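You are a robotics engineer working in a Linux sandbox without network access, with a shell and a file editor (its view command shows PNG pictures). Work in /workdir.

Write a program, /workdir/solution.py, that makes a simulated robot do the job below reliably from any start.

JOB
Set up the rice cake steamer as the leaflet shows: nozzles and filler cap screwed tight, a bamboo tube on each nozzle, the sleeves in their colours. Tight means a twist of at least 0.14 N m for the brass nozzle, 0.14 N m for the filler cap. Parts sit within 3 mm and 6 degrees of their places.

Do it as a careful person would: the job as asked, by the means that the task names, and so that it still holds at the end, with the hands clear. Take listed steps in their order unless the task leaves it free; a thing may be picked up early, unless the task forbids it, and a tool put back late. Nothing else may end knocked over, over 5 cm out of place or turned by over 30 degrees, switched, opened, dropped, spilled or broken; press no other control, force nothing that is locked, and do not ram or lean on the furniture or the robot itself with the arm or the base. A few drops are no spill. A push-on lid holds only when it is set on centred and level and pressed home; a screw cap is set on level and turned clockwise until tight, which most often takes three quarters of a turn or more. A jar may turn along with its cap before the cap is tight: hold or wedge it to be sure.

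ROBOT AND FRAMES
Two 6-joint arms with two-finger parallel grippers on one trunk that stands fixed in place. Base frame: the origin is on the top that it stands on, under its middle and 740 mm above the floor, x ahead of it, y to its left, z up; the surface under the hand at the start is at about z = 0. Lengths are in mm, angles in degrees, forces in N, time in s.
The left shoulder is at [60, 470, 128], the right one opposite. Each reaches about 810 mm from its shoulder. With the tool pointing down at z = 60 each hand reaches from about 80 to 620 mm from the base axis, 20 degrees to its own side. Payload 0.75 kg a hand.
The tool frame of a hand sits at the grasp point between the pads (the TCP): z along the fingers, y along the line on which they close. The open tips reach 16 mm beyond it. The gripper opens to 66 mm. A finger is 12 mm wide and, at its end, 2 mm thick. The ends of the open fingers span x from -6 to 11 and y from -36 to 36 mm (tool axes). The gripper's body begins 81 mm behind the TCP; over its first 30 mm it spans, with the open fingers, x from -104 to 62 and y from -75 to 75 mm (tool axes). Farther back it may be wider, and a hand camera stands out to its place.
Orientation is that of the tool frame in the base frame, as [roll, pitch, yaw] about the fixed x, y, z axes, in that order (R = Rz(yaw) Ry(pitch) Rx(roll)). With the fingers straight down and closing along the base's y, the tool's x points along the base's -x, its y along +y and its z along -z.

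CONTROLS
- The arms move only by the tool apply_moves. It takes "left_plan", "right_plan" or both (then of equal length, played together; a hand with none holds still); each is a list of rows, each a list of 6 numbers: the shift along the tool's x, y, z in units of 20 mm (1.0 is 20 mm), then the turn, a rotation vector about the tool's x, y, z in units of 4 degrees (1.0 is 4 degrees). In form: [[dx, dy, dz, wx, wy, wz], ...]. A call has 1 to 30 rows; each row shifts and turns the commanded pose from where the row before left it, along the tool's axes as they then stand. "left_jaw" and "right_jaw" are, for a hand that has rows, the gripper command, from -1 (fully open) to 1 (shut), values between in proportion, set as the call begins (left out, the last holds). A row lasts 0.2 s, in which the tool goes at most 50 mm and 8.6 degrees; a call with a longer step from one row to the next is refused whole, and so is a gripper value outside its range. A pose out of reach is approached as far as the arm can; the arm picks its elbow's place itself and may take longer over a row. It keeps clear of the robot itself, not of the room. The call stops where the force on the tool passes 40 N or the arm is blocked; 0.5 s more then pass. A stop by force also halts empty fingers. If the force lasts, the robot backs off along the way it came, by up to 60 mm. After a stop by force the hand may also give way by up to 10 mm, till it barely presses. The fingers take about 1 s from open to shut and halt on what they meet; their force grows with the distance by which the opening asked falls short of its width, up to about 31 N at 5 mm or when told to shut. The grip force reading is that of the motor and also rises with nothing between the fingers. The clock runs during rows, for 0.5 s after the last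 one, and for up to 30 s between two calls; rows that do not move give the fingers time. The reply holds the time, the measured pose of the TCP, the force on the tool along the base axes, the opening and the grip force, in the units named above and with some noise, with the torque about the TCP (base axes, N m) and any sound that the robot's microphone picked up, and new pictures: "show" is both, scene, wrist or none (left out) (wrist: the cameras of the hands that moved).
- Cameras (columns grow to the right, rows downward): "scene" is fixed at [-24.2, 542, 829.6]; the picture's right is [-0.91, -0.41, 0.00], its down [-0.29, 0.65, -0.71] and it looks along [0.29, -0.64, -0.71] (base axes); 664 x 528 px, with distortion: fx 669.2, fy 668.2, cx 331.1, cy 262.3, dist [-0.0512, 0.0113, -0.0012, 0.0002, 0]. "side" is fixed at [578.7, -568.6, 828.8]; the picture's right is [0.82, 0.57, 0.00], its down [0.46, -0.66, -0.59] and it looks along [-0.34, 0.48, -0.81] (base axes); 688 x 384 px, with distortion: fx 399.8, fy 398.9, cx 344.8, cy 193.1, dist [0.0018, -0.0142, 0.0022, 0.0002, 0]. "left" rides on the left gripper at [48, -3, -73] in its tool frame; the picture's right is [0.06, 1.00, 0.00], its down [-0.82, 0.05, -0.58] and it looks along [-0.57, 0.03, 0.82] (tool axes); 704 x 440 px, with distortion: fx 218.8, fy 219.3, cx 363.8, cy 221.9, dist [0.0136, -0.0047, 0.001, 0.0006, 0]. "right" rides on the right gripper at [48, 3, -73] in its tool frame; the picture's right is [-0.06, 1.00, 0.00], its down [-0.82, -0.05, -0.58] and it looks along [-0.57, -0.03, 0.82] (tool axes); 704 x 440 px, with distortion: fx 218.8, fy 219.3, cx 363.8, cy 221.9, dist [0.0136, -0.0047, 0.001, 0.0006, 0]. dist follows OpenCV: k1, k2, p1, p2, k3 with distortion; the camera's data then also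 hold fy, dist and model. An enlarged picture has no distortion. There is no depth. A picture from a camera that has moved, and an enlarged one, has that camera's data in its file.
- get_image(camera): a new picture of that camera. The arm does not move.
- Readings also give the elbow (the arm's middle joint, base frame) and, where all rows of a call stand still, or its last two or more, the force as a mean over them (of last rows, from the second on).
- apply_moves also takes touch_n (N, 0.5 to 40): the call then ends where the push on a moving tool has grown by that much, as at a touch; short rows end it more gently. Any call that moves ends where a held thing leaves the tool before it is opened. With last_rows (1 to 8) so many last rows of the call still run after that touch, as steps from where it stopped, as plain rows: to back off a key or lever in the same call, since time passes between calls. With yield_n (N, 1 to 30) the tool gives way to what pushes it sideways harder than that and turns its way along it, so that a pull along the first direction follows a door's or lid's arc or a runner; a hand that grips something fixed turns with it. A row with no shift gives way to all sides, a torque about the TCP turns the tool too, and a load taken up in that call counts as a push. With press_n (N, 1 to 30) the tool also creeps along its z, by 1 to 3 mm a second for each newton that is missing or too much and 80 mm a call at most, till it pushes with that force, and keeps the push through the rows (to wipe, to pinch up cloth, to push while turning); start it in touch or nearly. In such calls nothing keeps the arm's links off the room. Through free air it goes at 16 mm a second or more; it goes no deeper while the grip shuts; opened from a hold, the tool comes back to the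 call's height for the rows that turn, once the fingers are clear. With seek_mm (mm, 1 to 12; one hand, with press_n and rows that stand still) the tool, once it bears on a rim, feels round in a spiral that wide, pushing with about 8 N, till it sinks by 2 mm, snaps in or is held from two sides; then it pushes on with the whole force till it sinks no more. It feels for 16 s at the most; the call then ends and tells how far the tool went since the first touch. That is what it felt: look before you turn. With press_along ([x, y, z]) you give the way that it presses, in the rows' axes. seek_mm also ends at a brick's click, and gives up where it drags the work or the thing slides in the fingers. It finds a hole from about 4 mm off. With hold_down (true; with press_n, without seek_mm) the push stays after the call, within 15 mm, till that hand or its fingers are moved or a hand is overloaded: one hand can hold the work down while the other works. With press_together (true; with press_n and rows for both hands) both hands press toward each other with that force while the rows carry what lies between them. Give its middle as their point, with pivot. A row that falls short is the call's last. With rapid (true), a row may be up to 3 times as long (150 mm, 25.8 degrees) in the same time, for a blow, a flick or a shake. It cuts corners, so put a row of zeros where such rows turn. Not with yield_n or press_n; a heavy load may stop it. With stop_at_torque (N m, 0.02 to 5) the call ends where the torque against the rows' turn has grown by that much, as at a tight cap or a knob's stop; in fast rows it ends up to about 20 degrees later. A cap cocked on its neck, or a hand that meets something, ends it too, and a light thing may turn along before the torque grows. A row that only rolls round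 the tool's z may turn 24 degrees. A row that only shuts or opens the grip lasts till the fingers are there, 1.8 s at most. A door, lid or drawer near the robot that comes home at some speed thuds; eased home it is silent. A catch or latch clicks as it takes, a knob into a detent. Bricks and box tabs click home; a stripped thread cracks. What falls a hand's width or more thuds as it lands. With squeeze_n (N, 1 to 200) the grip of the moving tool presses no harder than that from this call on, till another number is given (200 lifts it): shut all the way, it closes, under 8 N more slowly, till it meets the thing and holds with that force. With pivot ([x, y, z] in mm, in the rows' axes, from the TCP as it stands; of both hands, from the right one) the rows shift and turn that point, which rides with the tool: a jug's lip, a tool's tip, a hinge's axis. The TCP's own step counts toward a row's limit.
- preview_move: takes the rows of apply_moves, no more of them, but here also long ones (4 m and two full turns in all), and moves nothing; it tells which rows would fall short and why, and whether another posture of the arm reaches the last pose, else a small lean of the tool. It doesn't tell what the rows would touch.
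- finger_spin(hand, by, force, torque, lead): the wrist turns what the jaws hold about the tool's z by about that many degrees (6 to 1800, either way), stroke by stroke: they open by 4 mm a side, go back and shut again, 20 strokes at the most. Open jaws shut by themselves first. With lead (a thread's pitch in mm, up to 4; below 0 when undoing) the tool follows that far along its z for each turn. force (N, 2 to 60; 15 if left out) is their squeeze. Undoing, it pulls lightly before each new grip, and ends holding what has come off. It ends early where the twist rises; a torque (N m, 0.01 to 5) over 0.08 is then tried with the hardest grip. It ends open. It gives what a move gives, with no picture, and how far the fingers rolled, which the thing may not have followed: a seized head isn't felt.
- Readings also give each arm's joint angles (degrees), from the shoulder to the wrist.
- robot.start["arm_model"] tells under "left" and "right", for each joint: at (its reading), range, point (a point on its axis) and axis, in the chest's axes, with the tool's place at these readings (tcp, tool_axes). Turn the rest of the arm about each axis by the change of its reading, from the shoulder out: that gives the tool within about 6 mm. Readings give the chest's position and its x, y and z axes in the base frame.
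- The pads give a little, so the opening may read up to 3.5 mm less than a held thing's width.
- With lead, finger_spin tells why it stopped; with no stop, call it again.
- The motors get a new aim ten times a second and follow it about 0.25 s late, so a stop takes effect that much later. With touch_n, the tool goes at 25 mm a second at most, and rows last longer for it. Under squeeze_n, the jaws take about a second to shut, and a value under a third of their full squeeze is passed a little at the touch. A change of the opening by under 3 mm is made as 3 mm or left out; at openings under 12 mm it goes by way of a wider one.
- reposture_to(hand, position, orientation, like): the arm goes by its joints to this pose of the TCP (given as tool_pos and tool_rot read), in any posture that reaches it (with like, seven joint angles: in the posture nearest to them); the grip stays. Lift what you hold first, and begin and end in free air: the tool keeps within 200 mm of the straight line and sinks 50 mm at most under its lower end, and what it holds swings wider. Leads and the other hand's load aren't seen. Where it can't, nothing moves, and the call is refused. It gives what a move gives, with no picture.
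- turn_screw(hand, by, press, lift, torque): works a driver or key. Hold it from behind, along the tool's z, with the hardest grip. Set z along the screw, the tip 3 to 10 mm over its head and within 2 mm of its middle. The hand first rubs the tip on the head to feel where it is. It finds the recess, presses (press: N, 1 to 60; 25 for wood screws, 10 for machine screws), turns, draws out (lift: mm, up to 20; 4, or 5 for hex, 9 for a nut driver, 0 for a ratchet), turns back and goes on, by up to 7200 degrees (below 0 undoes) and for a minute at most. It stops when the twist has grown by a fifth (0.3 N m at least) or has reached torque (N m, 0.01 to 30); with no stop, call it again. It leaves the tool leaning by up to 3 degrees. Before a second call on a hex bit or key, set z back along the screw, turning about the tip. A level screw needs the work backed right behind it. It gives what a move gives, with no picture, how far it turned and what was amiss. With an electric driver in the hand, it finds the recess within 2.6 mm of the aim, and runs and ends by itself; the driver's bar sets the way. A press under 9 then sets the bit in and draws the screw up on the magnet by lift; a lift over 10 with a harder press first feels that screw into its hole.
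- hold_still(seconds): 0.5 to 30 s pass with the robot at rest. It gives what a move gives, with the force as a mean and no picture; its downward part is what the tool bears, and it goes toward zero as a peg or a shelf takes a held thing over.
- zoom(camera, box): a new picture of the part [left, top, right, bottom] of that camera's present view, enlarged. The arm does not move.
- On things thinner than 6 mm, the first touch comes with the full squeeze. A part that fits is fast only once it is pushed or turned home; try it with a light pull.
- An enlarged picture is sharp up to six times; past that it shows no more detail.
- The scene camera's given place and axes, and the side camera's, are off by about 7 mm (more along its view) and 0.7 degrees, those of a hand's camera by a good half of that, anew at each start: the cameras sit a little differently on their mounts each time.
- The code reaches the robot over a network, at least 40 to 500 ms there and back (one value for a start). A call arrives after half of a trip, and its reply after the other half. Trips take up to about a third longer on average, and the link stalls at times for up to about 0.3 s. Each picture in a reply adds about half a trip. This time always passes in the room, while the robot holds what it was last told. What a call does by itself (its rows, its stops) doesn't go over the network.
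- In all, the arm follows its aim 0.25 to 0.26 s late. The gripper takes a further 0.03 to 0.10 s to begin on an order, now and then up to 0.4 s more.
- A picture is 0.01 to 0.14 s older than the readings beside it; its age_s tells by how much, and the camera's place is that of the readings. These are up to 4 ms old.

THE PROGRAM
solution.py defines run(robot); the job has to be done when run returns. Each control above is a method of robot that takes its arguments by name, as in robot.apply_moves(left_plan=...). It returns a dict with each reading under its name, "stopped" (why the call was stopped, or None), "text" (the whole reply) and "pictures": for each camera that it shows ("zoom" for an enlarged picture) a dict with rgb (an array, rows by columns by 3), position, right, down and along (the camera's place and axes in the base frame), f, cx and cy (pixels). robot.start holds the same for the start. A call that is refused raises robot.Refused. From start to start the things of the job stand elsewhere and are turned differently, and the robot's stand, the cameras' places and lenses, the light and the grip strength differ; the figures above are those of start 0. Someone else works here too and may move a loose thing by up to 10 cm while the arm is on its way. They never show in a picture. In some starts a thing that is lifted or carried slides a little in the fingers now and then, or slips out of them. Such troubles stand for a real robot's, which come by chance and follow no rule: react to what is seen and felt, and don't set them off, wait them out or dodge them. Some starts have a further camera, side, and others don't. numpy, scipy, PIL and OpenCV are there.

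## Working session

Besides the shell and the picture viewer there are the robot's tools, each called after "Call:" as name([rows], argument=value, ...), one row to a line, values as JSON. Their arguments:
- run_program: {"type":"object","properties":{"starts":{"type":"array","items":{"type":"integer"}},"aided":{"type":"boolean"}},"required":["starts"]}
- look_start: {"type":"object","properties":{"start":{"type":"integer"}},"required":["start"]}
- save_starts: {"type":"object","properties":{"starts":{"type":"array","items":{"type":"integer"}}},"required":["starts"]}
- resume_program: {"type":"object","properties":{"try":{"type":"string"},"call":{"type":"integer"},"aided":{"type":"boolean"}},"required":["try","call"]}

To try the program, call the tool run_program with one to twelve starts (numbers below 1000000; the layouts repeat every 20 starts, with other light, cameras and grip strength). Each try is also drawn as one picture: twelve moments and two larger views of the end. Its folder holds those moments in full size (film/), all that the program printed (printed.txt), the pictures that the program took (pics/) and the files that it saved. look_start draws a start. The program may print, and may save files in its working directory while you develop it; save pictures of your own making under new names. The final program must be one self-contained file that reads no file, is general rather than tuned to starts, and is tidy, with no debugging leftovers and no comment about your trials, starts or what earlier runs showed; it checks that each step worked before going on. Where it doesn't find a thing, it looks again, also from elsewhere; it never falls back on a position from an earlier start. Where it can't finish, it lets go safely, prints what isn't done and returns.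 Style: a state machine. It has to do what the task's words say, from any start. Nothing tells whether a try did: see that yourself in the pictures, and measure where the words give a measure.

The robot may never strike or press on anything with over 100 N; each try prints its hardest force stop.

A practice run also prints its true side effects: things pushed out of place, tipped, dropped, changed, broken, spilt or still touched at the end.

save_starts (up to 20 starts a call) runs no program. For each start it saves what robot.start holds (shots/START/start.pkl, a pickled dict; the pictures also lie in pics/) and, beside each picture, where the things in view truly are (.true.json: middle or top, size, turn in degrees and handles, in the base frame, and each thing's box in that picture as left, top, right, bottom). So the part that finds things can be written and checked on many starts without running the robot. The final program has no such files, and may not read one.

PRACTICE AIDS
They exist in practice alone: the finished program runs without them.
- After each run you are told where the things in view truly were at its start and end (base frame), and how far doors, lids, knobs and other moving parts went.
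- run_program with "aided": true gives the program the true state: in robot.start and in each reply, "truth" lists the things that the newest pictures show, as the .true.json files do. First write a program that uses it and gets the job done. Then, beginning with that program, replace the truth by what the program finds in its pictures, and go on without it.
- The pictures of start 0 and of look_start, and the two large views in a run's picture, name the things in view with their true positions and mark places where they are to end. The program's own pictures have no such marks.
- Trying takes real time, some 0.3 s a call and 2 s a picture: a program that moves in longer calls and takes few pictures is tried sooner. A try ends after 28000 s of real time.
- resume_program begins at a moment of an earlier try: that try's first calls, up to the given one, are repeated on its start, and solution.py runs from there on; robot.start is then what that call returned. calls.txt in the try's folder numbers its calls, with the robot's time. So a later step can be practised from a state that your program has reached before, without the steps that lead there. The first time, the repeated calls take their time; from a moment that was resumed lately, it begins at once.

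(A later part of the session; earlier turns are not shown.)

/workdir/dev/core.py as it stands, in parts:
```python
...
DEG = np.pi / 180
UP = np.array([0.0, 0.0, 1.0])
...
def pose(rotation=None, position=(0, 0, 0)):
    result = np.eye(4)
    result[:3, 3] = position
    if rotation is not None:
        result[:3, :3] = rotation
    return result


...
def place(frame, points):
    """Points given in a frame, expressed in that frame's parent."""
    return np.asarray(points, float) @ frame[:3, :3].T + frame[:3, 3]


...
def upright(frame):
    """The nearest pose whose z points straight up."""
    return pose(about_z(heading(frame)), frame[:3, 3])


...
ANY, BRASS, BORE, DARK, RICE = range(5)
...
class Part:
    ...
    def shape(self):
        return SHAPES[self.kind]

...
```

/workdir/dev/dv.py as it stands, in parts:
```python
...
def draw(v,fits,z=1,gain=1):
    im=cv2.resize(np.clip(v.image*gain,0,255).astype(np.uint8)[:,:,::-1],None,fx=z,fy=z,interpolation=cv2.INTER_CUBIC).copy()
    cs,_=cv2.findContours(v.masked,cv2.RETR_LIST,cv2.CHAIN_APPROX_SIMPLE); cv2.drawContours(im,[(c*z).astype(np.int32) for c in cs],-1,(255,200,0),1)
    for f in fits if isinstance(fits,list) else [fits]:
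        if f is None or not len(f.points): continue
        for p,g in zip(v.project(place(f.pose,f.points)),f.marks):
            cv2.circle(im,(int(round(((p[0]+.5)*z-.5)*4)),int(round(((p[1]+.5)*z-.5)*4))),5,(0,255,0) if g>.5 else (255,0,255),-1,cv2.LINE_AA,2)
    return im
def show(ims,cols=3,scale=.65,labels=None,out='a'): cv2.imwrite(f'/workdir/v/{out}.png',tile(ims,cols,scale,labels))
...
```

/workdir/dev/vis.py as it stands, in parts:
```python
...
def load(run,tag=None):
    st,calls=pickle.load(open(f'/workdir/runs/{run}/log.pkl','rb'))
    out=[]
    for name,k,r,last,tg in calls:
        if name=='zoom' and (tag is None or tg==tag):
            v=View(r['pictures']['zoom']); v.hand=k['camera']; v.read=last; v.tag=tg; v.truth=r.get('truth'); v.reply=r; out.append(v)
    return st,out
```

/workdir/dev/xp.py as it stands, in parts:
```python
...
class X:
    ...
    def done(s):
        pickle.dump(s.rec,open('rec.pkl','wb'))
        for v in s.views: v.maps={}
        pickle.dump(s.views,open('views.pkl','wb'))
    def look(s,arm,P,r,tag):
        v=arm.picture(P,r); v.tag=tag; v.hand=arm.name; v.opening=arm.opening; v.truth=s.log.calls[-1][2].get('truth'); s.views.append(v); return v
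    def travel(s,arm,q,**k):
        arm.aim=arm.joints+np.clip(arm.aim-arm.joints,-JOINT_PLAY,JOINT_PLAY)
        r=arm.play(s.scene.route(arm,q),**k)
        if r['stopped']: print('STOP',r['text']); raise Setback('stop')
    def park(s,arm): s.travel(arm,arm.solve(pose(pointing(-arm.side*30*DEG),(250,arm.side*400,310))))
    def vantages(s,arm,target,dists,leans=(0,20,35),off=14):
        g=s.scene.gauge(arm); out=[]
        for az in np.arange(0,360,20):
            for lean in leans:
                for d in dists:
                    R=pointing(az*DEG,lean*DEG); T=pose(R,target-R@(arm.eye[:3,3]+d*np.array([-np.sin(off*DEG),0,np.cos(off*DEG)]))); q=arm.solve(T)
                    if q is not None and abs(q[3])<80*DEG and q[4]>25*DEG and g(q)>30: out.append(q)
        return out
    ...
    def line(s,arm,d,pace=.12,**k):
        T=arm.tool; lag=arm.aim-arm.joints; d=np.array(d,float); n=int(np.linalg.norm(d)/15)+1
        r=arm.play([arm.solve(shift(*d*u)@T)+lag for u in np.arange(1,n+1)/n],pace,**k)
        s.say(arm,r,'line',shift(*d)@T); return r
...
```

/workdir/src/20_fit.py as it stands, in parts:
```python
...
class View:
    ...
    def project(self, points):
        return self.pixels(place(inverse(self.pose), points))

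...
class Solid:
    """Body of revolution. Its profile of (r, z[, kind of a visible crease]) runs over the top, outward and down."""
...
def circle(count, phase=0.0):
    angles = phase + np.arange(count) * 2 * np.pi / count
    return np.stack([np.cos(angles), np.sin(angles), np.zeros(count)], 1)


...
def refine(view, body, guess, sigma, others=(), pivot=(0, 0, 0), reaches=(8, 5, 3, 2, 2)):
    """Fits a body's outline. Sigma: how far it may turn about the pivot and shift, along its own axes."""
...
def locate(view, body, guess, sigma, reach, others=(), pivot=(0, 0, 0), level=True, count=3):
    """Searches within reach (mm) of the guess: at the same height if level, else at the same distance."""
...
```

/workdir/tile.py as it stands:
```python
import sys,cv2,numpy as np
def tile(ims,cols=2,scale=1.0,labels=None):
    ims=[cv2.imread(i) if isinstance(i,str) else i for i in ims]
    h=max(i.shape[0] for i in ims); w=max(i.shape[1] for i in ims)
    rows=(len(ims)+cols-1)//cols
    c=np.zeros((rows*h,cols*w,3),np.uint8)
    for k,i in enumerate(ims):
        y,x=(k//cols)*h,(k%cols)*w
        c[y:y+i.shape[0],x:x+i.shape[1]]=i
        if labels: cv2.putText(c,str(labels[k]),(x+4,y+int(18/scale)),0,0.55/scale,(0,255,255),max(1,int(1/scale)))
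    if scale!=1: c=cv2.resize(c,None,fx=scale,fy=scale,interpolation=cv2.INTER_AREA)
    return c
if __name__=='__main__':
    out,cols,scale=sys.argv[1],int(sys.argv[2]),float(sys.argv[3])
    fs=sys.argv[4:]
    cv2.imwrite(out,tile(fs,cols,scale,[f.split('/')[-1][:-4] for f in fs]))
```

Call:
run_program(starts=[3,9,17], aided=true)

```text
start 3: the program ran to its end; ended at 47 s after 51 calls; force stops 0; side effects: none; picture: runs/015_start3/film.png
truly, at the start (base frame, mm): steamer boiler middle [248.0, -5.0, 45.0], turned -92.0 degrees; bamboo tube middle [198.0, -281.0, 59.0], turned -129.0 degrees; red rattan sleeve middle [255.0, -213.0, 24.0], turned -88.0 degrees; bamboo tube middle [257.0, -293.0, 59.0], turned -88.0 degrees; yellow rattan sleeve middle [345.0, -210.0, 24.0], turned -88.0 degrees; bamboo tube middle [347.0, -290.0, 59.0], turned -88.0 degrees; green rattan sleeve middle [56.0, -234.0, 20.0], turned 63.0 degrees; brass nozzle middle [168.0, 209.0, 22.0], turned -95.0 degrees; brass nozzle middle [224.0, 279.0, 22.0], turned -95.0 degrees; brass nozzle middle [277.0, 199.0, 22.0], turned -95.0 degrees; filler cap middle [329.0, 270.0, 14.0], turned -95.0 degrees; rice cake steamer leaflet middle [531.0, 22.0, 133.0], turned -93.0 degrees; bamboo tray middle [256.0, -253.0, 9.0], turned -88.0 degrees; nozzle tray middle [241.0, 243.0, 7.0], turned -95.0 degrees
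truly, at the end (base frame, mm): steamer boiler middle [248.0, -5.0, 45.0], turned -92.0 degrees; bamboo tube middle [198.0, -281.0, 59.0], turned -129.0 degrees; red rattan sleeve middle [255.0, -213.0, 24.0], turned -88.0 degrees; bamboo tube middle [257.0, -293.0, 59.0], turned -88.0 degrees; yellow rattan sleeve middle [345.0, -210.0, 24.0], turned -88.0 degrees; bamboo tube middle [347.0, -290.0, 59.0], turned -88.0 degrees; green rattan sleeve middle [56.0, -234.0, 20.0], turned 63.0 degrees; brass nozzle middle [168.0, 209.0, 22.0], turned -95.0 degrees; brass nozzle middle [224.0, 279.0, 22.0], turned -95.0 degrees; brass nozzle middle [277.0, 199.0, 22.0], turned -95.0 degrees; filler cap middle [329.0, 270.0, 14.0], turned -95.0 degrees; bamboo tray middle [256.0, -253.0, 9.0], turned -88.0 degrees; nozzle tray middle [241.0, 243.0, 7.0], turned -95.0 degrees

start 9: the program ran to its end; ended at 58 s after 51 calls; force stops 0; side effects: none; picture: runs/015_start9/film.png
truly, at the start (base frame, mm): steamer boiler middle [203.0, -16.0, 45.0], turned -171.0 degrees; bamboo tube middle [82.0, -310.0, 55.0], turned -107.0 degrees; red rattan sleeve middle [255.0, -200.0, 24.0], turned -90.0 degrees; bamboo tube middle [255.0, -280.0, 59.0], turned -90.0 degrees; yellow rattan sleeve middle [345.0, -200.0, 24.0], turned -90.0 degrees; bamboo tube middle [345.0, -280.0, 59.0], turned -90.0 degrees; green rattan sleeve middle [90.0, -231.0, 20.0], turned -3.0 degrees; brass nozzle middle [185.0, 185.0, 22.0], turned -94.0 degrees; brass nozzle middle [240.0, 257.0, 22.0], turned -94.0 degrees; brass nozzle middle [294.0, 178.0, 22.0], turned -94.0 degrees; filler cap middle [344.0, 249.0, 14.0], turned -94.0 degrees; bamboo tray middle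 [255.0, -240.0, 9.0], turned -90.0 degrees; nozzle tray middle [257.0, 220.0, 7.0], turned -94.0 degrees; rice cake steamer leaflet middle [520.0, -77.0, 133.0], turned -91.0 degrees
truly, at the end (base frame, mm): steamer boiler middle [203.0, -16.0, 45.0], turned -171.0 degrees; bamboo tube middle [82.0, -310.0, 55.0], turned -107.0 degrees; red rattan sleeve middle [255.0, -200.0, 24.0], turned -90.0 degrees; bamboo tube middle [255.0, -280.0, 59.0], turned -90.0 degrees; yellow rattan sleeve middle [345.0, -200.0, 24.0], turned -90.0 degrees; bamboo tube middle [345.0, -280.0, 59.0], turned -90.0 degrees; green rattan sleeve middle [90.0, -231.0, 20.0], turned -3.0 degrees; brass nozzle middle [185.0, 185.0, 22.0], turned -94.0 degrees; brass nozzle middle [240.0, 257.0, 22.0], turned -94.0 degrees; brass nozzle middle [294.0, 178.0, 22.0], turned -94.0 degrees; filler cap middle [344.0, 249.0, 14.0], turned -94.0 degrees; bamboo tray middle [255.0, -240.0, 9.0], turned -90.0 degrees; nozzle tray middle [257.0, 220.0, 7.0], turned -94.0 degrees; soy sauce cruet middle [300.0, 780.0, 171.0], turned -90.0 degrees

start 17: the program ran to its end; ended at 58 s after 51 calls; force stops 0; side effects: none; picture: runs/015_start17/film.png
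truly, at the start (base frame, mm): steamer boiler middle [213.0, 3.0, 45.0], turned -93.0 degrees; bamboo tube middle [34.0, -323.0, 55.0], turned -93.0 degrees; red rattan sleeve middle [216.0, -207.0, 24.0], turned -89.0 degrees; bamboo tube middle [217.0, -287.0, 59.0], turned -89.0 degrees; yellow rattan sleeve middle [306.0, -206.0, 24.0], turned -89.0 degrees; bamboo tube middle [307.0, -286.0, 59.0], turned -89.0 degrees; green rattan sleeve middle [133.0, -219.0, 24.0], turned -55.0 degrees; brass nozzle middle [131.0, 217.0, 22.0], turned -95.0 degrees; brass nozzle middle [187.0, 287.0, 22.0], turned -95.0 degrees; brass nozzle middle [240.0, 207.0, 22.0], turned -95.0 degrees; filler cap middle [292.0, 278.0, 14.0], turned -95.0 degrees; rice cake steamer leaflet middle [482.0, 12.0, 133.0], turned -87.0 degrees; bamboo tray middle [217.0, -247.0, 9.0], turned -89.0 degrees; nozzle tray middle [204.0, 251.0, 7.0], turned -95.0 degrees
truly, at the end (base frame, mm): steamer boiler middle [213.0, 3.0, 45.0], turned -93.0 degrees; bamboo tube middle [34.0, -323.0, 55.0], turned -93.0 degrees; red rattan sleeve middle [216.0, -207.0, 24.0], turned -89.0 degrees; bamboo tube middle [217.0, -287.0, 59.0], turned -89.0 degrees; yellow rattan sleeve middle [306.0, -206.0, 24.0], turned -89.0 degrees; bamboo tube middle [307.0, -286.0, 59.0], turned -89.0 degrees; green rattan sleeve middle [133.0, -219.0, 24.0], turned -55.0 degrees; brass nozzle middle [131.0, 217.0, 22.0], turned -95.0 degrees; brass nozzle middle [187.0, 287.0, 22.0], turned -95.0 degrees; brass nozzle middle [240.0, 207.0, 22.0], turned -95.0 degrees; filler cap middle [292.0, 278.0, 14.0], turned -95.0 degrees; nozzle tray middle [204.0, 251.0, 7.0], turned -95.0 degrees; bamboo tray middle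 [217.0, -247.0, 9.0], turned -89.0 degrees
```

```bash
cd /workdir && cat > dev/plot.py <<'E'
import numpy as np,cv2
def plot(series,w=520,h=260,title=''):
    im=np.full((h,w,3),255,np.uint8); allx=np.concatenate([np.array(s[0],float) for s in series]); ally=np.concatenate([np.array(s[1],float) for s in series])
    x0,x1,y0,y1=allx.min(),allx.max()+1e-9,ally.min(),ally.max()+1e-9
    f=lambda x,y:(int(45+(x-x0)/(x1-x0)*(w-55)),int(h-20-(y-y0)/(y1-y0)*(h-40)))
    for y in np.linspace(y0,y1,5): cv2.line(im,f(x0,y),f(x1,y),(225,225,225)); cv2.putText(im,'%.2f'%y,(0,f(x0,y)[1]+4),0,.38,(0,0,0))
    for x in np.linspace(x0,x1,5): cv2.putText(im,'%.1f'%x,(f(x,y0)[0]-15,h-4),0,.38,(0,0,0))
    for (X,Y),c in zip(series,[(0,0,220),(0,150,0),(220,0,0),(0,140,200),(150,0,150),(80,80,80)]*5):
        P=[f(x,y) for x,y in zip(X,Y)]
        for a,b in zip(P,P[1:]): cv2.line(im,a,b,c,1,cv2.LINE_AA)
        for a in P: cv2.circle(im,a,2,c,-1)
    cv2.putText(im,title,(50,14),0,.5,(0,0,0)); return im
E
cat > dev/t1.py <<'E'
from dv import *; from plot import plot
ims=[]; sg=np.array([1,-1,-1,1,1,1.])
R=[pickle.load(open(f'/workdir/runs/015_start{s}/rec.pkl','rb')) for s in (3,9,17)]
for k in range(6):
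    ims.append(plot([(np.arange(len(r)),[sg[k]*(e[1][k]-e[2][k])/DEG for e in r]) for r in R],title='lag q%d'%(k+1)))
for k in range(6):
    ims.append(plot([(np.arange(len(r)),[sg[k]*(e[2][k]-r[0][2][k])/DEG for e in r]) for r in R],title='q%d'%(k+1)))
show(ims,3,1)
E
cd dev; python3 t1.py
```

```text
(no output)
```

View /workdir/v/a.png

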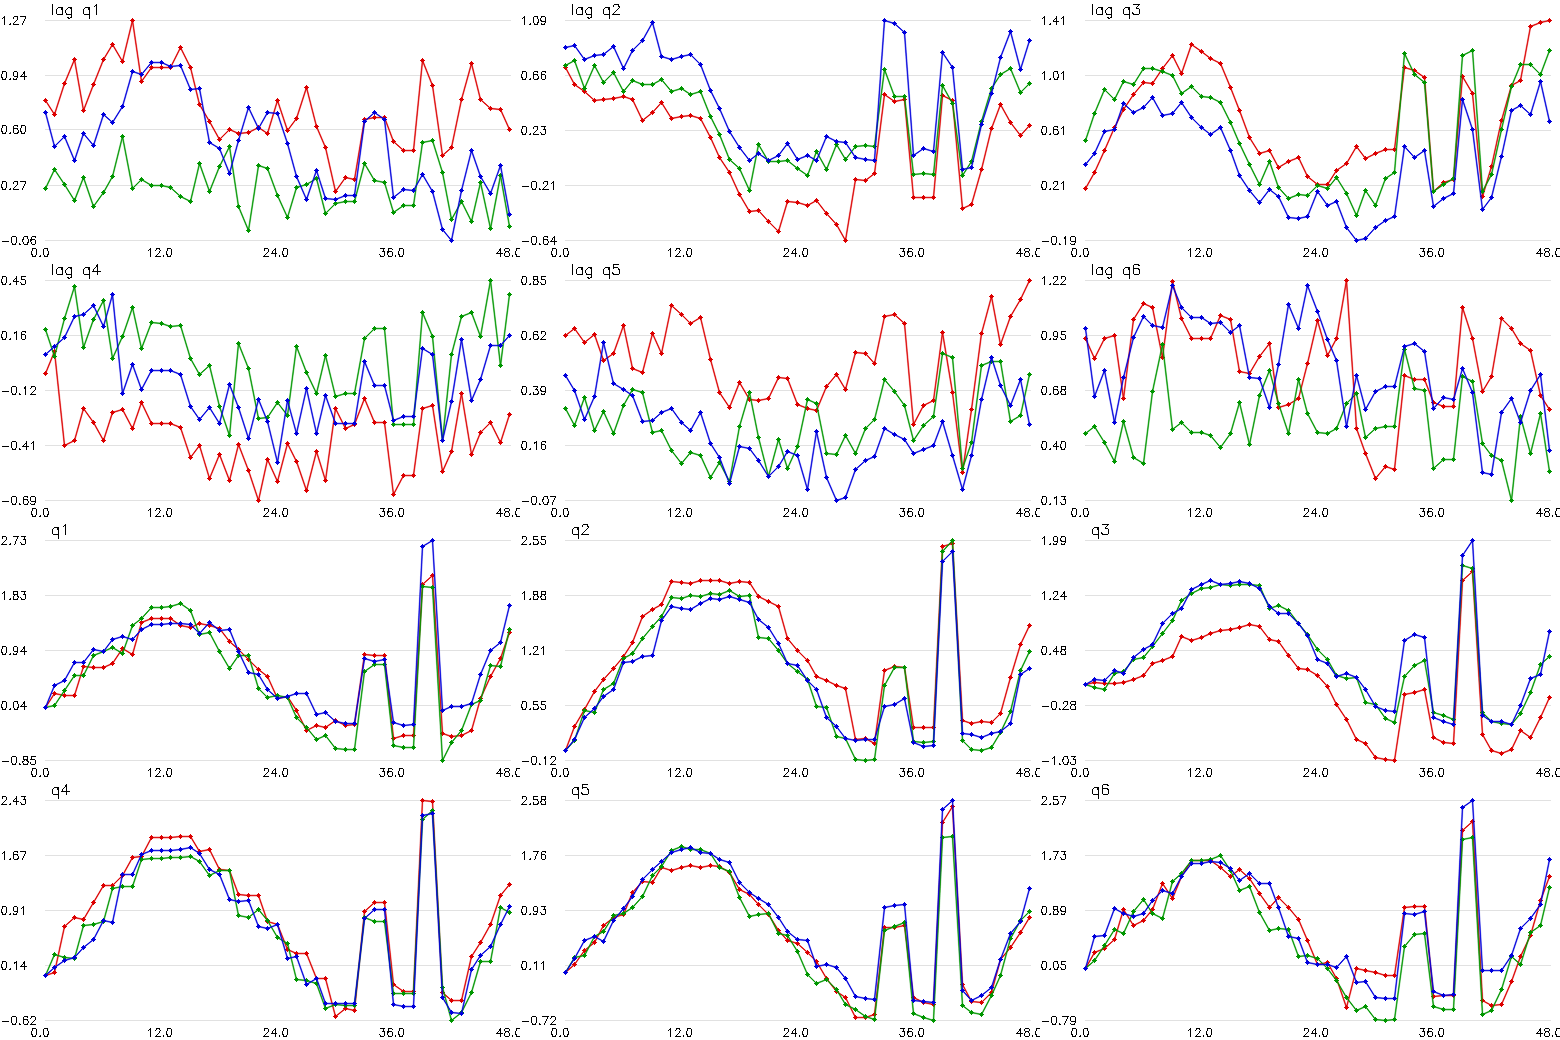

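```bash
cd /workdir
cat > dev/t1.py <<'E'
from dv import *
V=pickle.load(open('/workdir/runs/012_start3/views.pkl','rb'))
ims=[]
for i,v in enumerate(V):
    print(i,v.tag,v.f, getattr(v,'fit',None) and round(v.fit.score,2))
for i in (0,1,7,14):
    v=V[i]; ims.append(draw(v,v.fit,1,1.4))
show(ims,2,1.1)
E
cd dev; python3 t1.py; cat dims.py
```

```text
0 tube 365.6 0.67
1 held tube 307.0 0.71
2 boiler 415.9 0.79
3 held tube 304.6 0.75
4 c 363.7 None
5 boiler 393.8 0.61
6 c 363.7 None
7 tube 341.1 0.79
8 held tube 301.4 0.71
9 boiler 248.6 0.77
10 held tube 302.1 0.76
11 c 363.7 None
12 boiler 228.5 0.67
13 c 363.7 None
14 tube 345.0 0.75
15 held tube 298.6 0.58
16 boiler 214.8 0.32
17 held tube 299.7 0.33
18 c 363.7 None
19 boiler 214.8 0.52
20 c 363.7 None
from shapes import *
import copy
def tune(items,build,D,free,iters=4,ranges=(4,3)):
    """items: [view,R,t,others,centre]; build(D)->parts; free: [(shape,key)]"""
    D=copy.deepcopy(D)
    for it in range(iters):
        parts=build(D); dP=[]
        for sh,k in free:
            D2=copy.deepcopy(D); D2[sh][k]+=.01; dP.append([((b[0].rz-a[0].rz)*100,(np.array(b[1],float)-a[1])*100) for a,b in zip(parts,build(D2))])
        A=np.eye(len(free))/1.5**2; g=np.zeros(len(free)); sc=[]
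        for item in items:
            v,R,t,others,centre=item
            f=refine(v,parts,R,t,others,ranges=ranges if it<iters-2 else (2,),centre=centre)
            item[1:3]=R,t=f['R'],f['t']; sc.append(f['score'])
            X,n,ids=f['X'],f['n'],f['ids']; Q=X@R.T+t; e=((v.pix(Q)-f['target'])*n).sum(1)
            G=np.c_[n,-(n*Q[:,:2]).sum(1)/Q[:,2]]*(v.f/Q[:,2:]); J=np.c_[np.cross((X-centre)@R.T,G),G]; Go=G@R
            K=np.zeros((len(X),len(free)))
            for i in np.unique(ids):
                m=ids==i; pk,j=divmod(i,1000); s,o=parts[pk]; u=(X[m]-o)*[1,1,0]; u/=np.linalg.norm(u,axis=1)[:,None]
                for c,dp in enumerate(dP):
                    d=dp[pk][0]
                    if j<100: dd=np.tile(d[j],(m.sum(),1))
                    else: a=((X[m,2]-o[2]-s.rz[j-100,1])/(s.rz[j-99,1]-s.rz[j-100,1]))[:,None]; dd=d[j-100]*(1-a)+d[j-99]*a
                    K[m,c]=(Go[m]*(u*dd[:,:1]+np.outer(dd[:,1],[0,0,1])+dp[pk][1])).sum(1)
            W=f['conf']/(1+(e/(1.5 if it<iters-2 else .7))**2)**2
            Hi=np.linalg.inv(J.T@(J*W[:,None])+np.diag([100]*3+[.001]*3)); B=K.T@(J*W[:,None])
            A+=K.T@(K*W[:,None])-B@Hi@B.T; g+=K.T@(W*e)-B@Hi@(J.T@(W*e))
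        x=-np.linalg.solve(A,g)
        for (sh,k),d in zip(free,x): D[sh][k]=round(float(D[sh][k]+np.clip(d*1.3,-1,1)),2)
        print('score %.3f'%np.mean(sc))
    for sh in dict.fromkeys(s for s,k in free): print(sh,D[sh])
    return D
```

View /workdir/v/a.png

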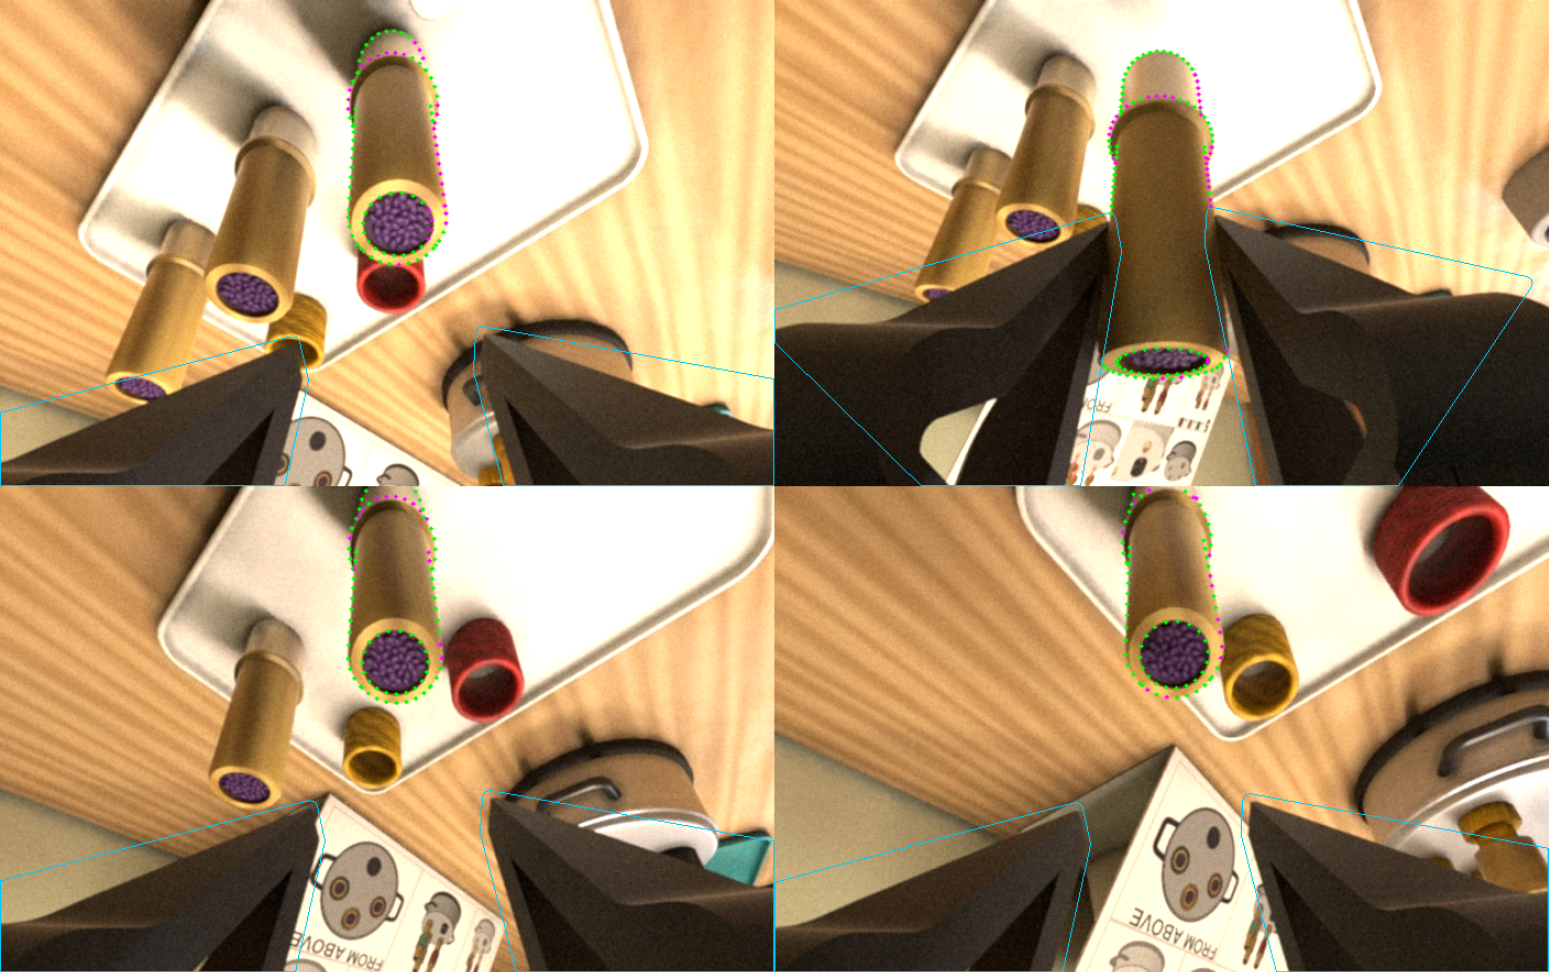

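```bash
cd /workdir && cat > solution.py <<'E'
import sys; sys.path.insert(0,'/workdir/dev')
from xp import *
def run(robot):
    x=X(robot,'/workdir/runs/007_start3/cal.pkl'); L,R=x.arms
    rnd=np.random.default_rng(1)
    try:
        x.park(L); x.park(R)
        for arm,kinds in((R,('tube','sleeve')),(L,('cap','nozzle'))):
            for p in [p for p in x.scene.parts if p.kind in kinds]:
                qs=x.vantages(arm,p.middle,(150,190) if p.kind!='tube' else (190,220),leans=(0,20,40,50))
                qs.sort(key=lambda q:np.abs(q-arm.joints).max()+rnd.random()*1.5)
                for q in qs[:40:8 if p.kind!='cap' else 4]:
                    try: x.travel(arm,q)
                    except Setback as e: print(e); continue
                    v=x.look(arm,p.middle,p.shape.high/2+22,p.kind); v.part=p
                    f=locate(v,p.body,p.pose,[.003,.003,.001,20,20,.5],20); v.fit=f; print(p.kind,'%.2f'%f.score,f.pose[:3,3])
            x.park(arm)
    finally: x.done()
E
```

```text
(no output)
```

Call:
resume_program(try="007_start3", call=24, aided=true)

```text
start 3: the program ran to its end; ended at 204 s after 115 calls; force stops 0; side effects: none; picture: runs/016_start3/film.png
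truly, at the start (base frame, mm): steamer boiler middle [248.0, -5.0, 45.0], turned -92.0 degrees; bamboo tube middle [198.0, -281.0, 59.0], turned -129.0 degrees; red rattan sleeve middle [255.0, -213.0, 24.0], turned -88.0 degrees; bamboo tube middle [257.0, -293.0, 59.0], turned -88.0 degrees; yellow rattan sleeve middle [345.0, -210.0, 24.0], turned -88.0 degrees; bamboo tube middle [347.0, -290.0, 59.0], turned -88.0 degrees; green rattan sleeve middle [56.0, -234.0, 20.0], turned 63.0 degrees; brass nozzle middle [168.0, 209.0, 22.0], turned -95.0 degrees; brass nozzle middle [224.0, 279.0, 22.0], turned -95.0 degrees; brass nozzle middle [277.0, 199.0, 22.0], turned -95.0 degrees; filler cap middle [329.0, 270.0, 14.0], turned -95.0 degrees; rice cake steamer leaflet middle [531.0, 22.0, 133.0], turned -93.0 degrees; bamboo tray middle [256.0, -253.0, 9.0], turned -88.0 degrees; nozzle tray middle [241.0, 243.0, 7.0], turned -95.0 degrees
truly, at the end (base frame, mm): steamer boiler middle [248.0, -5.0, 45.0], turned -92.0 degrees; bamboo tube middle [198.0, -281.0, 59.0], turned -129.0 degrees; red rattan sleeve middle [255.0, -213.0, 24.0], turned -88.0 degrees; bamboo tube middle [257.0, -293.0, 59.0], turned -88.0 degrees; yellow rattan sleeve middle [345.0, -210.0, 24.0], turned -88.0 degrees; bamboo tube middle [347.0, -290.0, 59.0], turned -88.0 degrees; green rattan sleeve middle [56.0, -234.0, 20.0], turned 63.0 degrees; brass nozzle middle [168.0, 209.0, 22.0], turned -95.0 degrees; brass nozzle middle [224.0, 279.0, 22.0], turned -95.0 degrees; brass nozzle middle [277.0, 199.0, 22.0], turned -95.0 degrees; filler cap middle [329.0, 270.0, 14.0], turned -95.0 degrees; bamboo tray middle [256.0, -253.0, 9.0], turned -88.0 degrees; nozzle tray middle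 [241.0, 243.0, 7.0], turned -95.0 degrees
tube 0.69 [ 193.23 -283.03    4.32]
tube 0.63 [ 193.19 -282.68    4.19]
tube 0.68 [ 193.23 -282.73    4.37]
tube 0.69 [ 193.14 -282.53    4.33]
tube 0.69 [ 193.04 -282.56    4.2 ]
sleeve 0.94 [ 250.06 -214.88    3.79]
sleeve 0.94 [ 249.7  -214.53    3.8 ]
sleeve 0.95 [ 250.13 -214.52    3.53]
sleeve 0.94 [ 249.92 -214.53    3.59]
sleeve 0.91 [ 249.86 -214.57    3.64]
tube 0.65 [ 252.49 -294.4     4.15]
tube 0.62 [ 254.92 -294.5     4.48]
tube 0.74 [ 252.32 -295.2     3.91]
tube 0.78 [ 252.08 -295.62    3.81]
tube 0.67 [ 252.66 -294.12    3.82]
sleeve 0.92 [ 339.88 -212.53    3.62]
sleeve 0.92 [ 339.88 -212.43    3.48]
sleeve 0.89 [ 340.09 -212.27    3.64]
sleeve 0.90 [ 340.   -212.09    3.64]
sleeve 0.86 [ 339.89 -212.02    3.89]
tube 0.65 [ 342.34 -291.69    4.19]
tube 0.72 [ 342.56 -291.54    4.1 ]
tube 0.65 [ 341.35 -292.8     4.17]
tube 0.71 [ 342.36 -291.25    3.68]
tube 0.71 [ 341.46 -292.01    4.01]
sleeve 0.88 [  52.31 -235.59    0.83]
sleeve 0.93 [  51.5  -235.52    0.77]
sleeve 0.88 [  51.83 -235.34    0.91]
sleeve 0.86 [  52.73 -234.9     0.69]
sleeve 0.87 [  51.76 -235.8     0.87]
nozzle 0.73 [165.85 207.89   3.93]
nozzle 0.82 [165.99 207.69   4.06]
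nozzle 0.81 [166.22 207.81   4.61]
nozzle 0.79 [165.96 207.91   3.99]
nozzle 0.78 [165.94 207.95   4.23]
nozzle 0.84 [223.22 278.12   4.59]
nozzle 0.72 [224.36 279.11   4.34]
nozzle 0.75 [224.5  278.35   4.59]
nozzle 0.78 [223.43 277.51   4.76]
nozzle 0.84 [223.35 277.81   4.56]
nozzle 0.83 [275.97 197.46   4.38]
nozzle 0.76 [275.25 198.64   4.01]
nozzle 0.77 [275.46 198.     4.5 ]
nozzle 0.77 [277.29 197.53   4.52]
nozzle 0.70 [275.37 198.69   3.96]
cap 0.62 [327.27 270.03   3.95]
cap 0.46 [326.57 269.44   4.13]
cap 0.57 [328.07 268.61   3.89]
cap 0.55 [328.03 268.32   3.98]
cap 0.57 [328.02 268.25   4.06]
cap 0.75 [329.06 269.83   3.47]
cap 0.68 [330.91 267.66   3.96]
cap 0.80 [329.74 269.06   4.02]
cap 0.77 [329.   269.19   3.24]
cap 0.60 [327.97 267.81   3.95]
```

```bash
cd /workdir/dev && cat > t1.py <<'E'
from dv import *
V=pickle.load(open('/workdir/runs/016_start3/views.pkl','rb'))
def crop(v,z=1):
    im=draw(v,v.fit,1,1.3); c=v.project(place(v.fit.pose,UP*v.part.shape.high/2)).astype(int); x0=int(np.clip(c[0]-170,0,im.shape[1]-340)); return im[30:410,x0:x0+340]
idx=[1,11,14,20,22, 5,17,28,31,36, 44,46,47,50,52]
show([crop(V[i]) for i in idx],5,1)
E
python3 t1.py
```

```text
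(no output)
```

View /workdir/v/a.png

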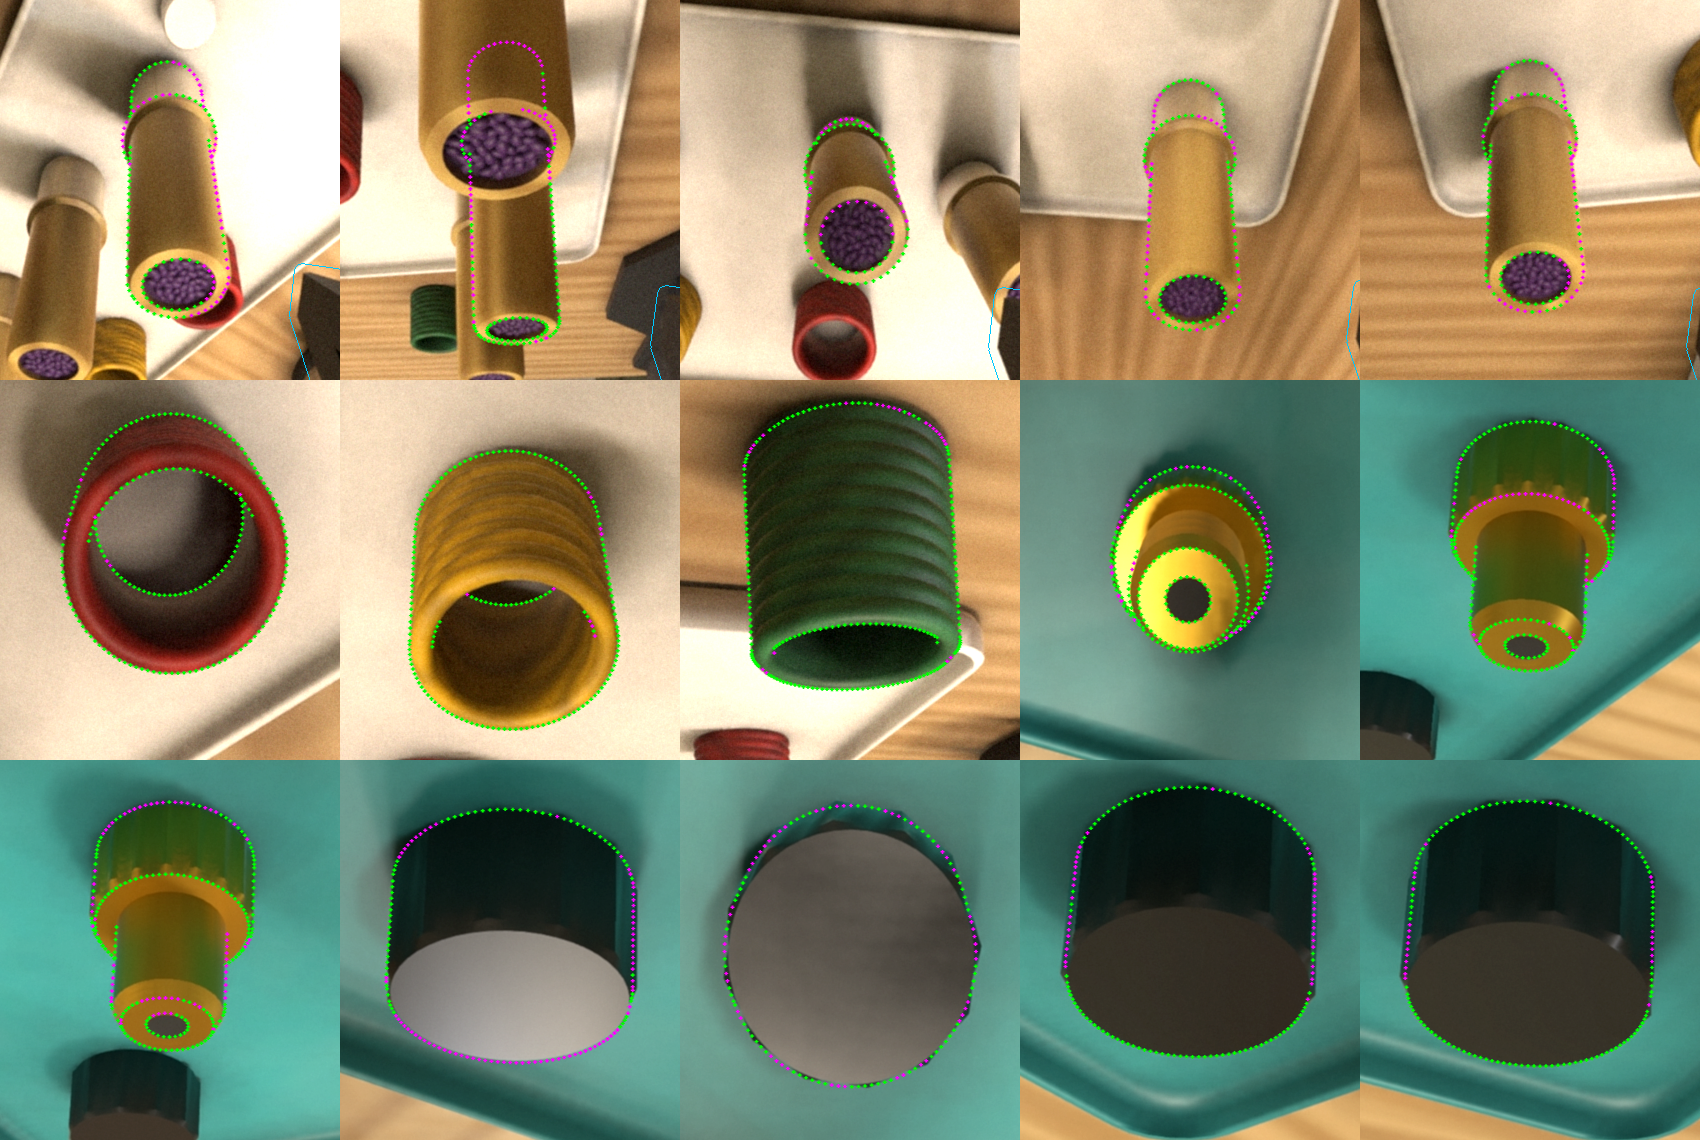

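```bash
cd /workdir/dev && cat > tune.py <<'E'
from dv import *
V=pickle.load(open('/workdir/runs/016_start3/views.pkl','rb'))
B={
'tube':(lambda d:Solid([(0,d['h']),(d['ri'],d['h'],RICE),(d['rt'],d['h'],ANY),(d['r'],d['h']-d['c']),(d['r'],d['z2']),(d['rc'],d['z1']),(d['rc'],d['z0']),(d['r'],d['z0']-1),(d['r'],1),(d['r']-1,0),(0,0)]),
        dict(h=110,ri=10.8,rt=14,r=14.8,c=1,z2=38,z1=36.5,z0=34.5,rc=17.6)),
'cap':(lambda d:Solid([(0,d['h']),(d['rt'],d['h'],ANY),(d['r'],d['h']-d['c']),(d['r'],d['c2']),(d['r']-.5,0),(0,0)]),dict(h=19,rt=17.8,r=18.6,c=1.5,c2=1)),
'nozzle':(lambda d:Solid([(0,d['h']),(d['ri'],d['h'],BORE),(d['rt'],d['h'],ANY),(d['r'],d['h']-d['c']),(d['r'],d['hb']),(d['rs'],d['hb'],ANY),(d['rb'],d['hb']-1),(d['rb'],0),(0,0)]),dict(h=36,ri=4,rt=8.8,r=10.8,c=4,hb=15,rs=15,rb=15.7)),
'sleeve':(lambda d:Solid([(d['ri']+1.5,0),(d['ri'],1.5),(d['ri'],d['h']-1.5),(d['ri']+1.5,d['h']),(d['r']-1.5,d['h']),(d['r'],d['h']-1.5),(d['r'],1.5),(d['r']-1.5,0),(d['ri']+1.5,0)],hollow=d['ri']),dict(h=40,ri=16,r=20.4))}
for kind in sys.argv[1:]:
    build,d=B[kind]; vs=[v for i,v in enumerate(V) if v.tag==kind and i not in(11,)]
    def sc(d,keep=False):
        b=[(build(d),np.zeros(3))]; S=[]
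        for v in vs:
            g=v.fit.pose.copy(); g[2,3]=v.part.pose[2,3]; f=refine(v,b,upright(g),[.002,.002,.001,2,2,.3],reaches=(3,2,2) if keep else (2,1.5)); S.append(f.score)
            if keep: v.fit=f
        return np.mean(S)
    best=sc(d,True); best=sc(d); print(kind,best)
    for step in(.8,.8,.4,.4,.2):
        for k in d:
            for s in(step,-step):
                e=dict(d); e[k]=round(e[k]+s,2); t=sc(e)
                if t>best: best,d=t,e; break
        sc(d,True); best=sc(d); print(round(best,3),d)
    for v in vs: print(v.fit.pose[:3,3],round(v.fit.score,2),end=';')
E
(python3 tune.py tube sleeve > /tmp/a.txt &  python3 tune.py cap nozzle > /tmp/b.txt; wait); cat /tmp/a.txt; echo; cat /tmp/b.txt
```

```text
tube 0.6684662028060535
0.744 {'h': 110, 'ri': 10.8, 'rt': 14, 'r': 15.6, 'c': 1.8, 'z2': 37.2, 'z1': 37.3, 'z0': 35.3, 'rc': 17.6}
0.773 {'h': 110, 'ri': 10.8, 'rt': 14, 'r': 15.6, 'c': 2.6, 'z2': 36.4, 'z1': 37.3, 'z0': 35.3, 'rc': 17.6}
0.78 {'h': 110, 'ri': 10.8, 'rt': 14.4, 'r': 15.2, 'c': 2.2, 'z2': 36.8, 'z1': 37.3, 'z0': 35.7, 'rc': 17.6}
0.808 {'h': 110, 'ri': 10.8, 'rt': 14.0, 'r': 15.2, 'c': 2.2, 'z2': 37.2, 'z1': 37.3, 'z0': 35.7, 'rc': 17.6}
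0.833 {'h': 110.2, 'ri': 10.8, 'rt': 14.2, 'r': 15.4, 'c': 2.4, 'z2': 37.0, 'z1': 37.5, 'z0': 35.7, 'rc': 17.6}
[ 193.08 -282.84    3.91] 0.89;[ 192.78 -282.48    4.12] 0.88;[ 193.2  -282.51    3.99] 0.9;[ 192.99 -282.25    4.06] 0.85;[ 192.78 -282.35    3.96] 0.85;[ 252.52 -294.32    3.9 ] 0.85;[ 252.83 -295.25    3.83] 0.84;[ 251.54 -296.08    3.8 ] 0.83;[ 252.91 -294.94    3.96] 0.9;[ 342.08 -291.71    3.91] 0.7;[ 342.3  -291.5     3.79] 0.8;[ 341.2  -292.39    4.02] 0.81;[ 342.11 -291.42    3.47] 0.78;[ 341.56 -291.68    3.77] 0.81;sleeve 0.8552784296551802
0.855 {'h': 40, 'ri': 16, 'r': 20.4}
0.855 {'h': 40, 'ri': 16, 'r': 20.4}
0.855 {'h': 40, 'ri': 16, 'r': 20.4}
0.855 {'h': 40, 'ri': 16, 'r': 20.4}
0.861 {'h': 39.8, 'ri': 16, 'r': 20.4}
[ 250.05 -214.92    3.96] 0.95;[ 249.65 -214.48    3.97] 0.92;[ 250.16 -214.57    3.77] 0.95;[ 249.97 -214.52    3.79] 0.93;[ 249.87 -214.54    3.79] 0.89;[ 339.9  -212.59    3.84] 0.93;[ 339.89 -212.51    3.8 ] 0.87;[ 340.17 -212.25    3.81] 0.87;[ 340.01 -211.98    3.85] 0.88;[ 340.04 -212.13    3.98] 0.85;[  52.14 -235.58    0.15] 0.79;[  51.55 -235.55    0.52] 0.88;[  51.81 -235.38    0.25] 0.77;[  52.36 -235.07   -0.24] 0.72;[  51.85 -235.88    0.07] 0.77;
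cap 0.6974449447789498
0.753 {'h': 19.8, 'rt': 17.8, 'r': 17.8, 'c': 1.5, 'c2': 1.8}
0.778 {'h': 19.8, 'rt': 17.8, 'r': 18.6, 'c': 2.3, 'c2': 2.6}
0.779 {'h': 19.8, 'rt': 17.8, 'r': 18.6, 'c': 2.3, 'c2': 3.0}
0.778 {'h': 19.8, 'rt': 17.8, 'r': 18.6, 'c': 2.3, 'c2': 3.4}
0.779 {'h': 19.8, 'rt': 17.8, 'r': 18.6, 'c': 2.1, 'c2': 3.6}
[327.   268.11   4.03] 0.75;[327.14 268.17   3.95] 0.8;[328.2  267.97   4.42] 0.82;[328.21 268.04   4.56] 0.79;[328.23 267.9    4.46] 0.79;[327.39 268.42   4.26] 0.76;[329.17 268.21   4.46] 0.71;[328.   268.49   4.51] 0.75;[327.84 268.32   4.5 ] 0.79;[327.8  267.9    4.47] 0.79;nozzle 0.7519864410259739
0.761 {'h': 36.8, 'ri': 4, 'rt': 8.8, 'r': 10.8, 'c': 4, 'hb': 15, 'rs': 15, 'rb': 14.9}
0.78 {'h': 36.8, 'ri': 4, 'rt': 8.8, 'r': 10.8, 'c': 4, 'hb': 15.8, 'rs': 15, 'rb': 14.9}
0.805 {'h': 36.8, 'ri': 4, 'rt': 8.8, 'r': 10.8, 'c': 3.6, 'hb': 15.4, 'rs': 15, 'rb': 14.9}
0.805 {'h': 36.8, 'ri': 4, 'rt': 8.8, 'r': 10.8, 'c': 3.6, 'hb': 15.4, 'rs': 15, 'rb': 14.9}
0.841 {'h': 36.6, 'ri': 4, 'rt': 8.8, 'r': 10.6, 'c': 3.4, 'hb': 15.4, 'rs': 15, 'rb': 15.1}
[165.86 207.94   3.82] 0.83;[165.99 207.72   3.83] 0.87;[166.34 207.74   3.93] 0.85;[165.93 207.93   3.75] 0.9;[165.92 207.95   3.87] 0.89;[223.22 278.13   4.1 ] 0.86;[223.95 278.81   4.06] 0.81;[224.17 278.32   4.19] 0.83;[223.44 277.51   4.25] 0.85;[223.34 277.82   4.1 ] 0.86;[275.98 197.47   3.97] 0.87;[275.31 198.66   3.66] 0.81;[275.45 198.09   3.89] 0.85;[276.94 197.57   4.14] 0.82;[275.38 198.54   3.7 ] 0.75;
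```

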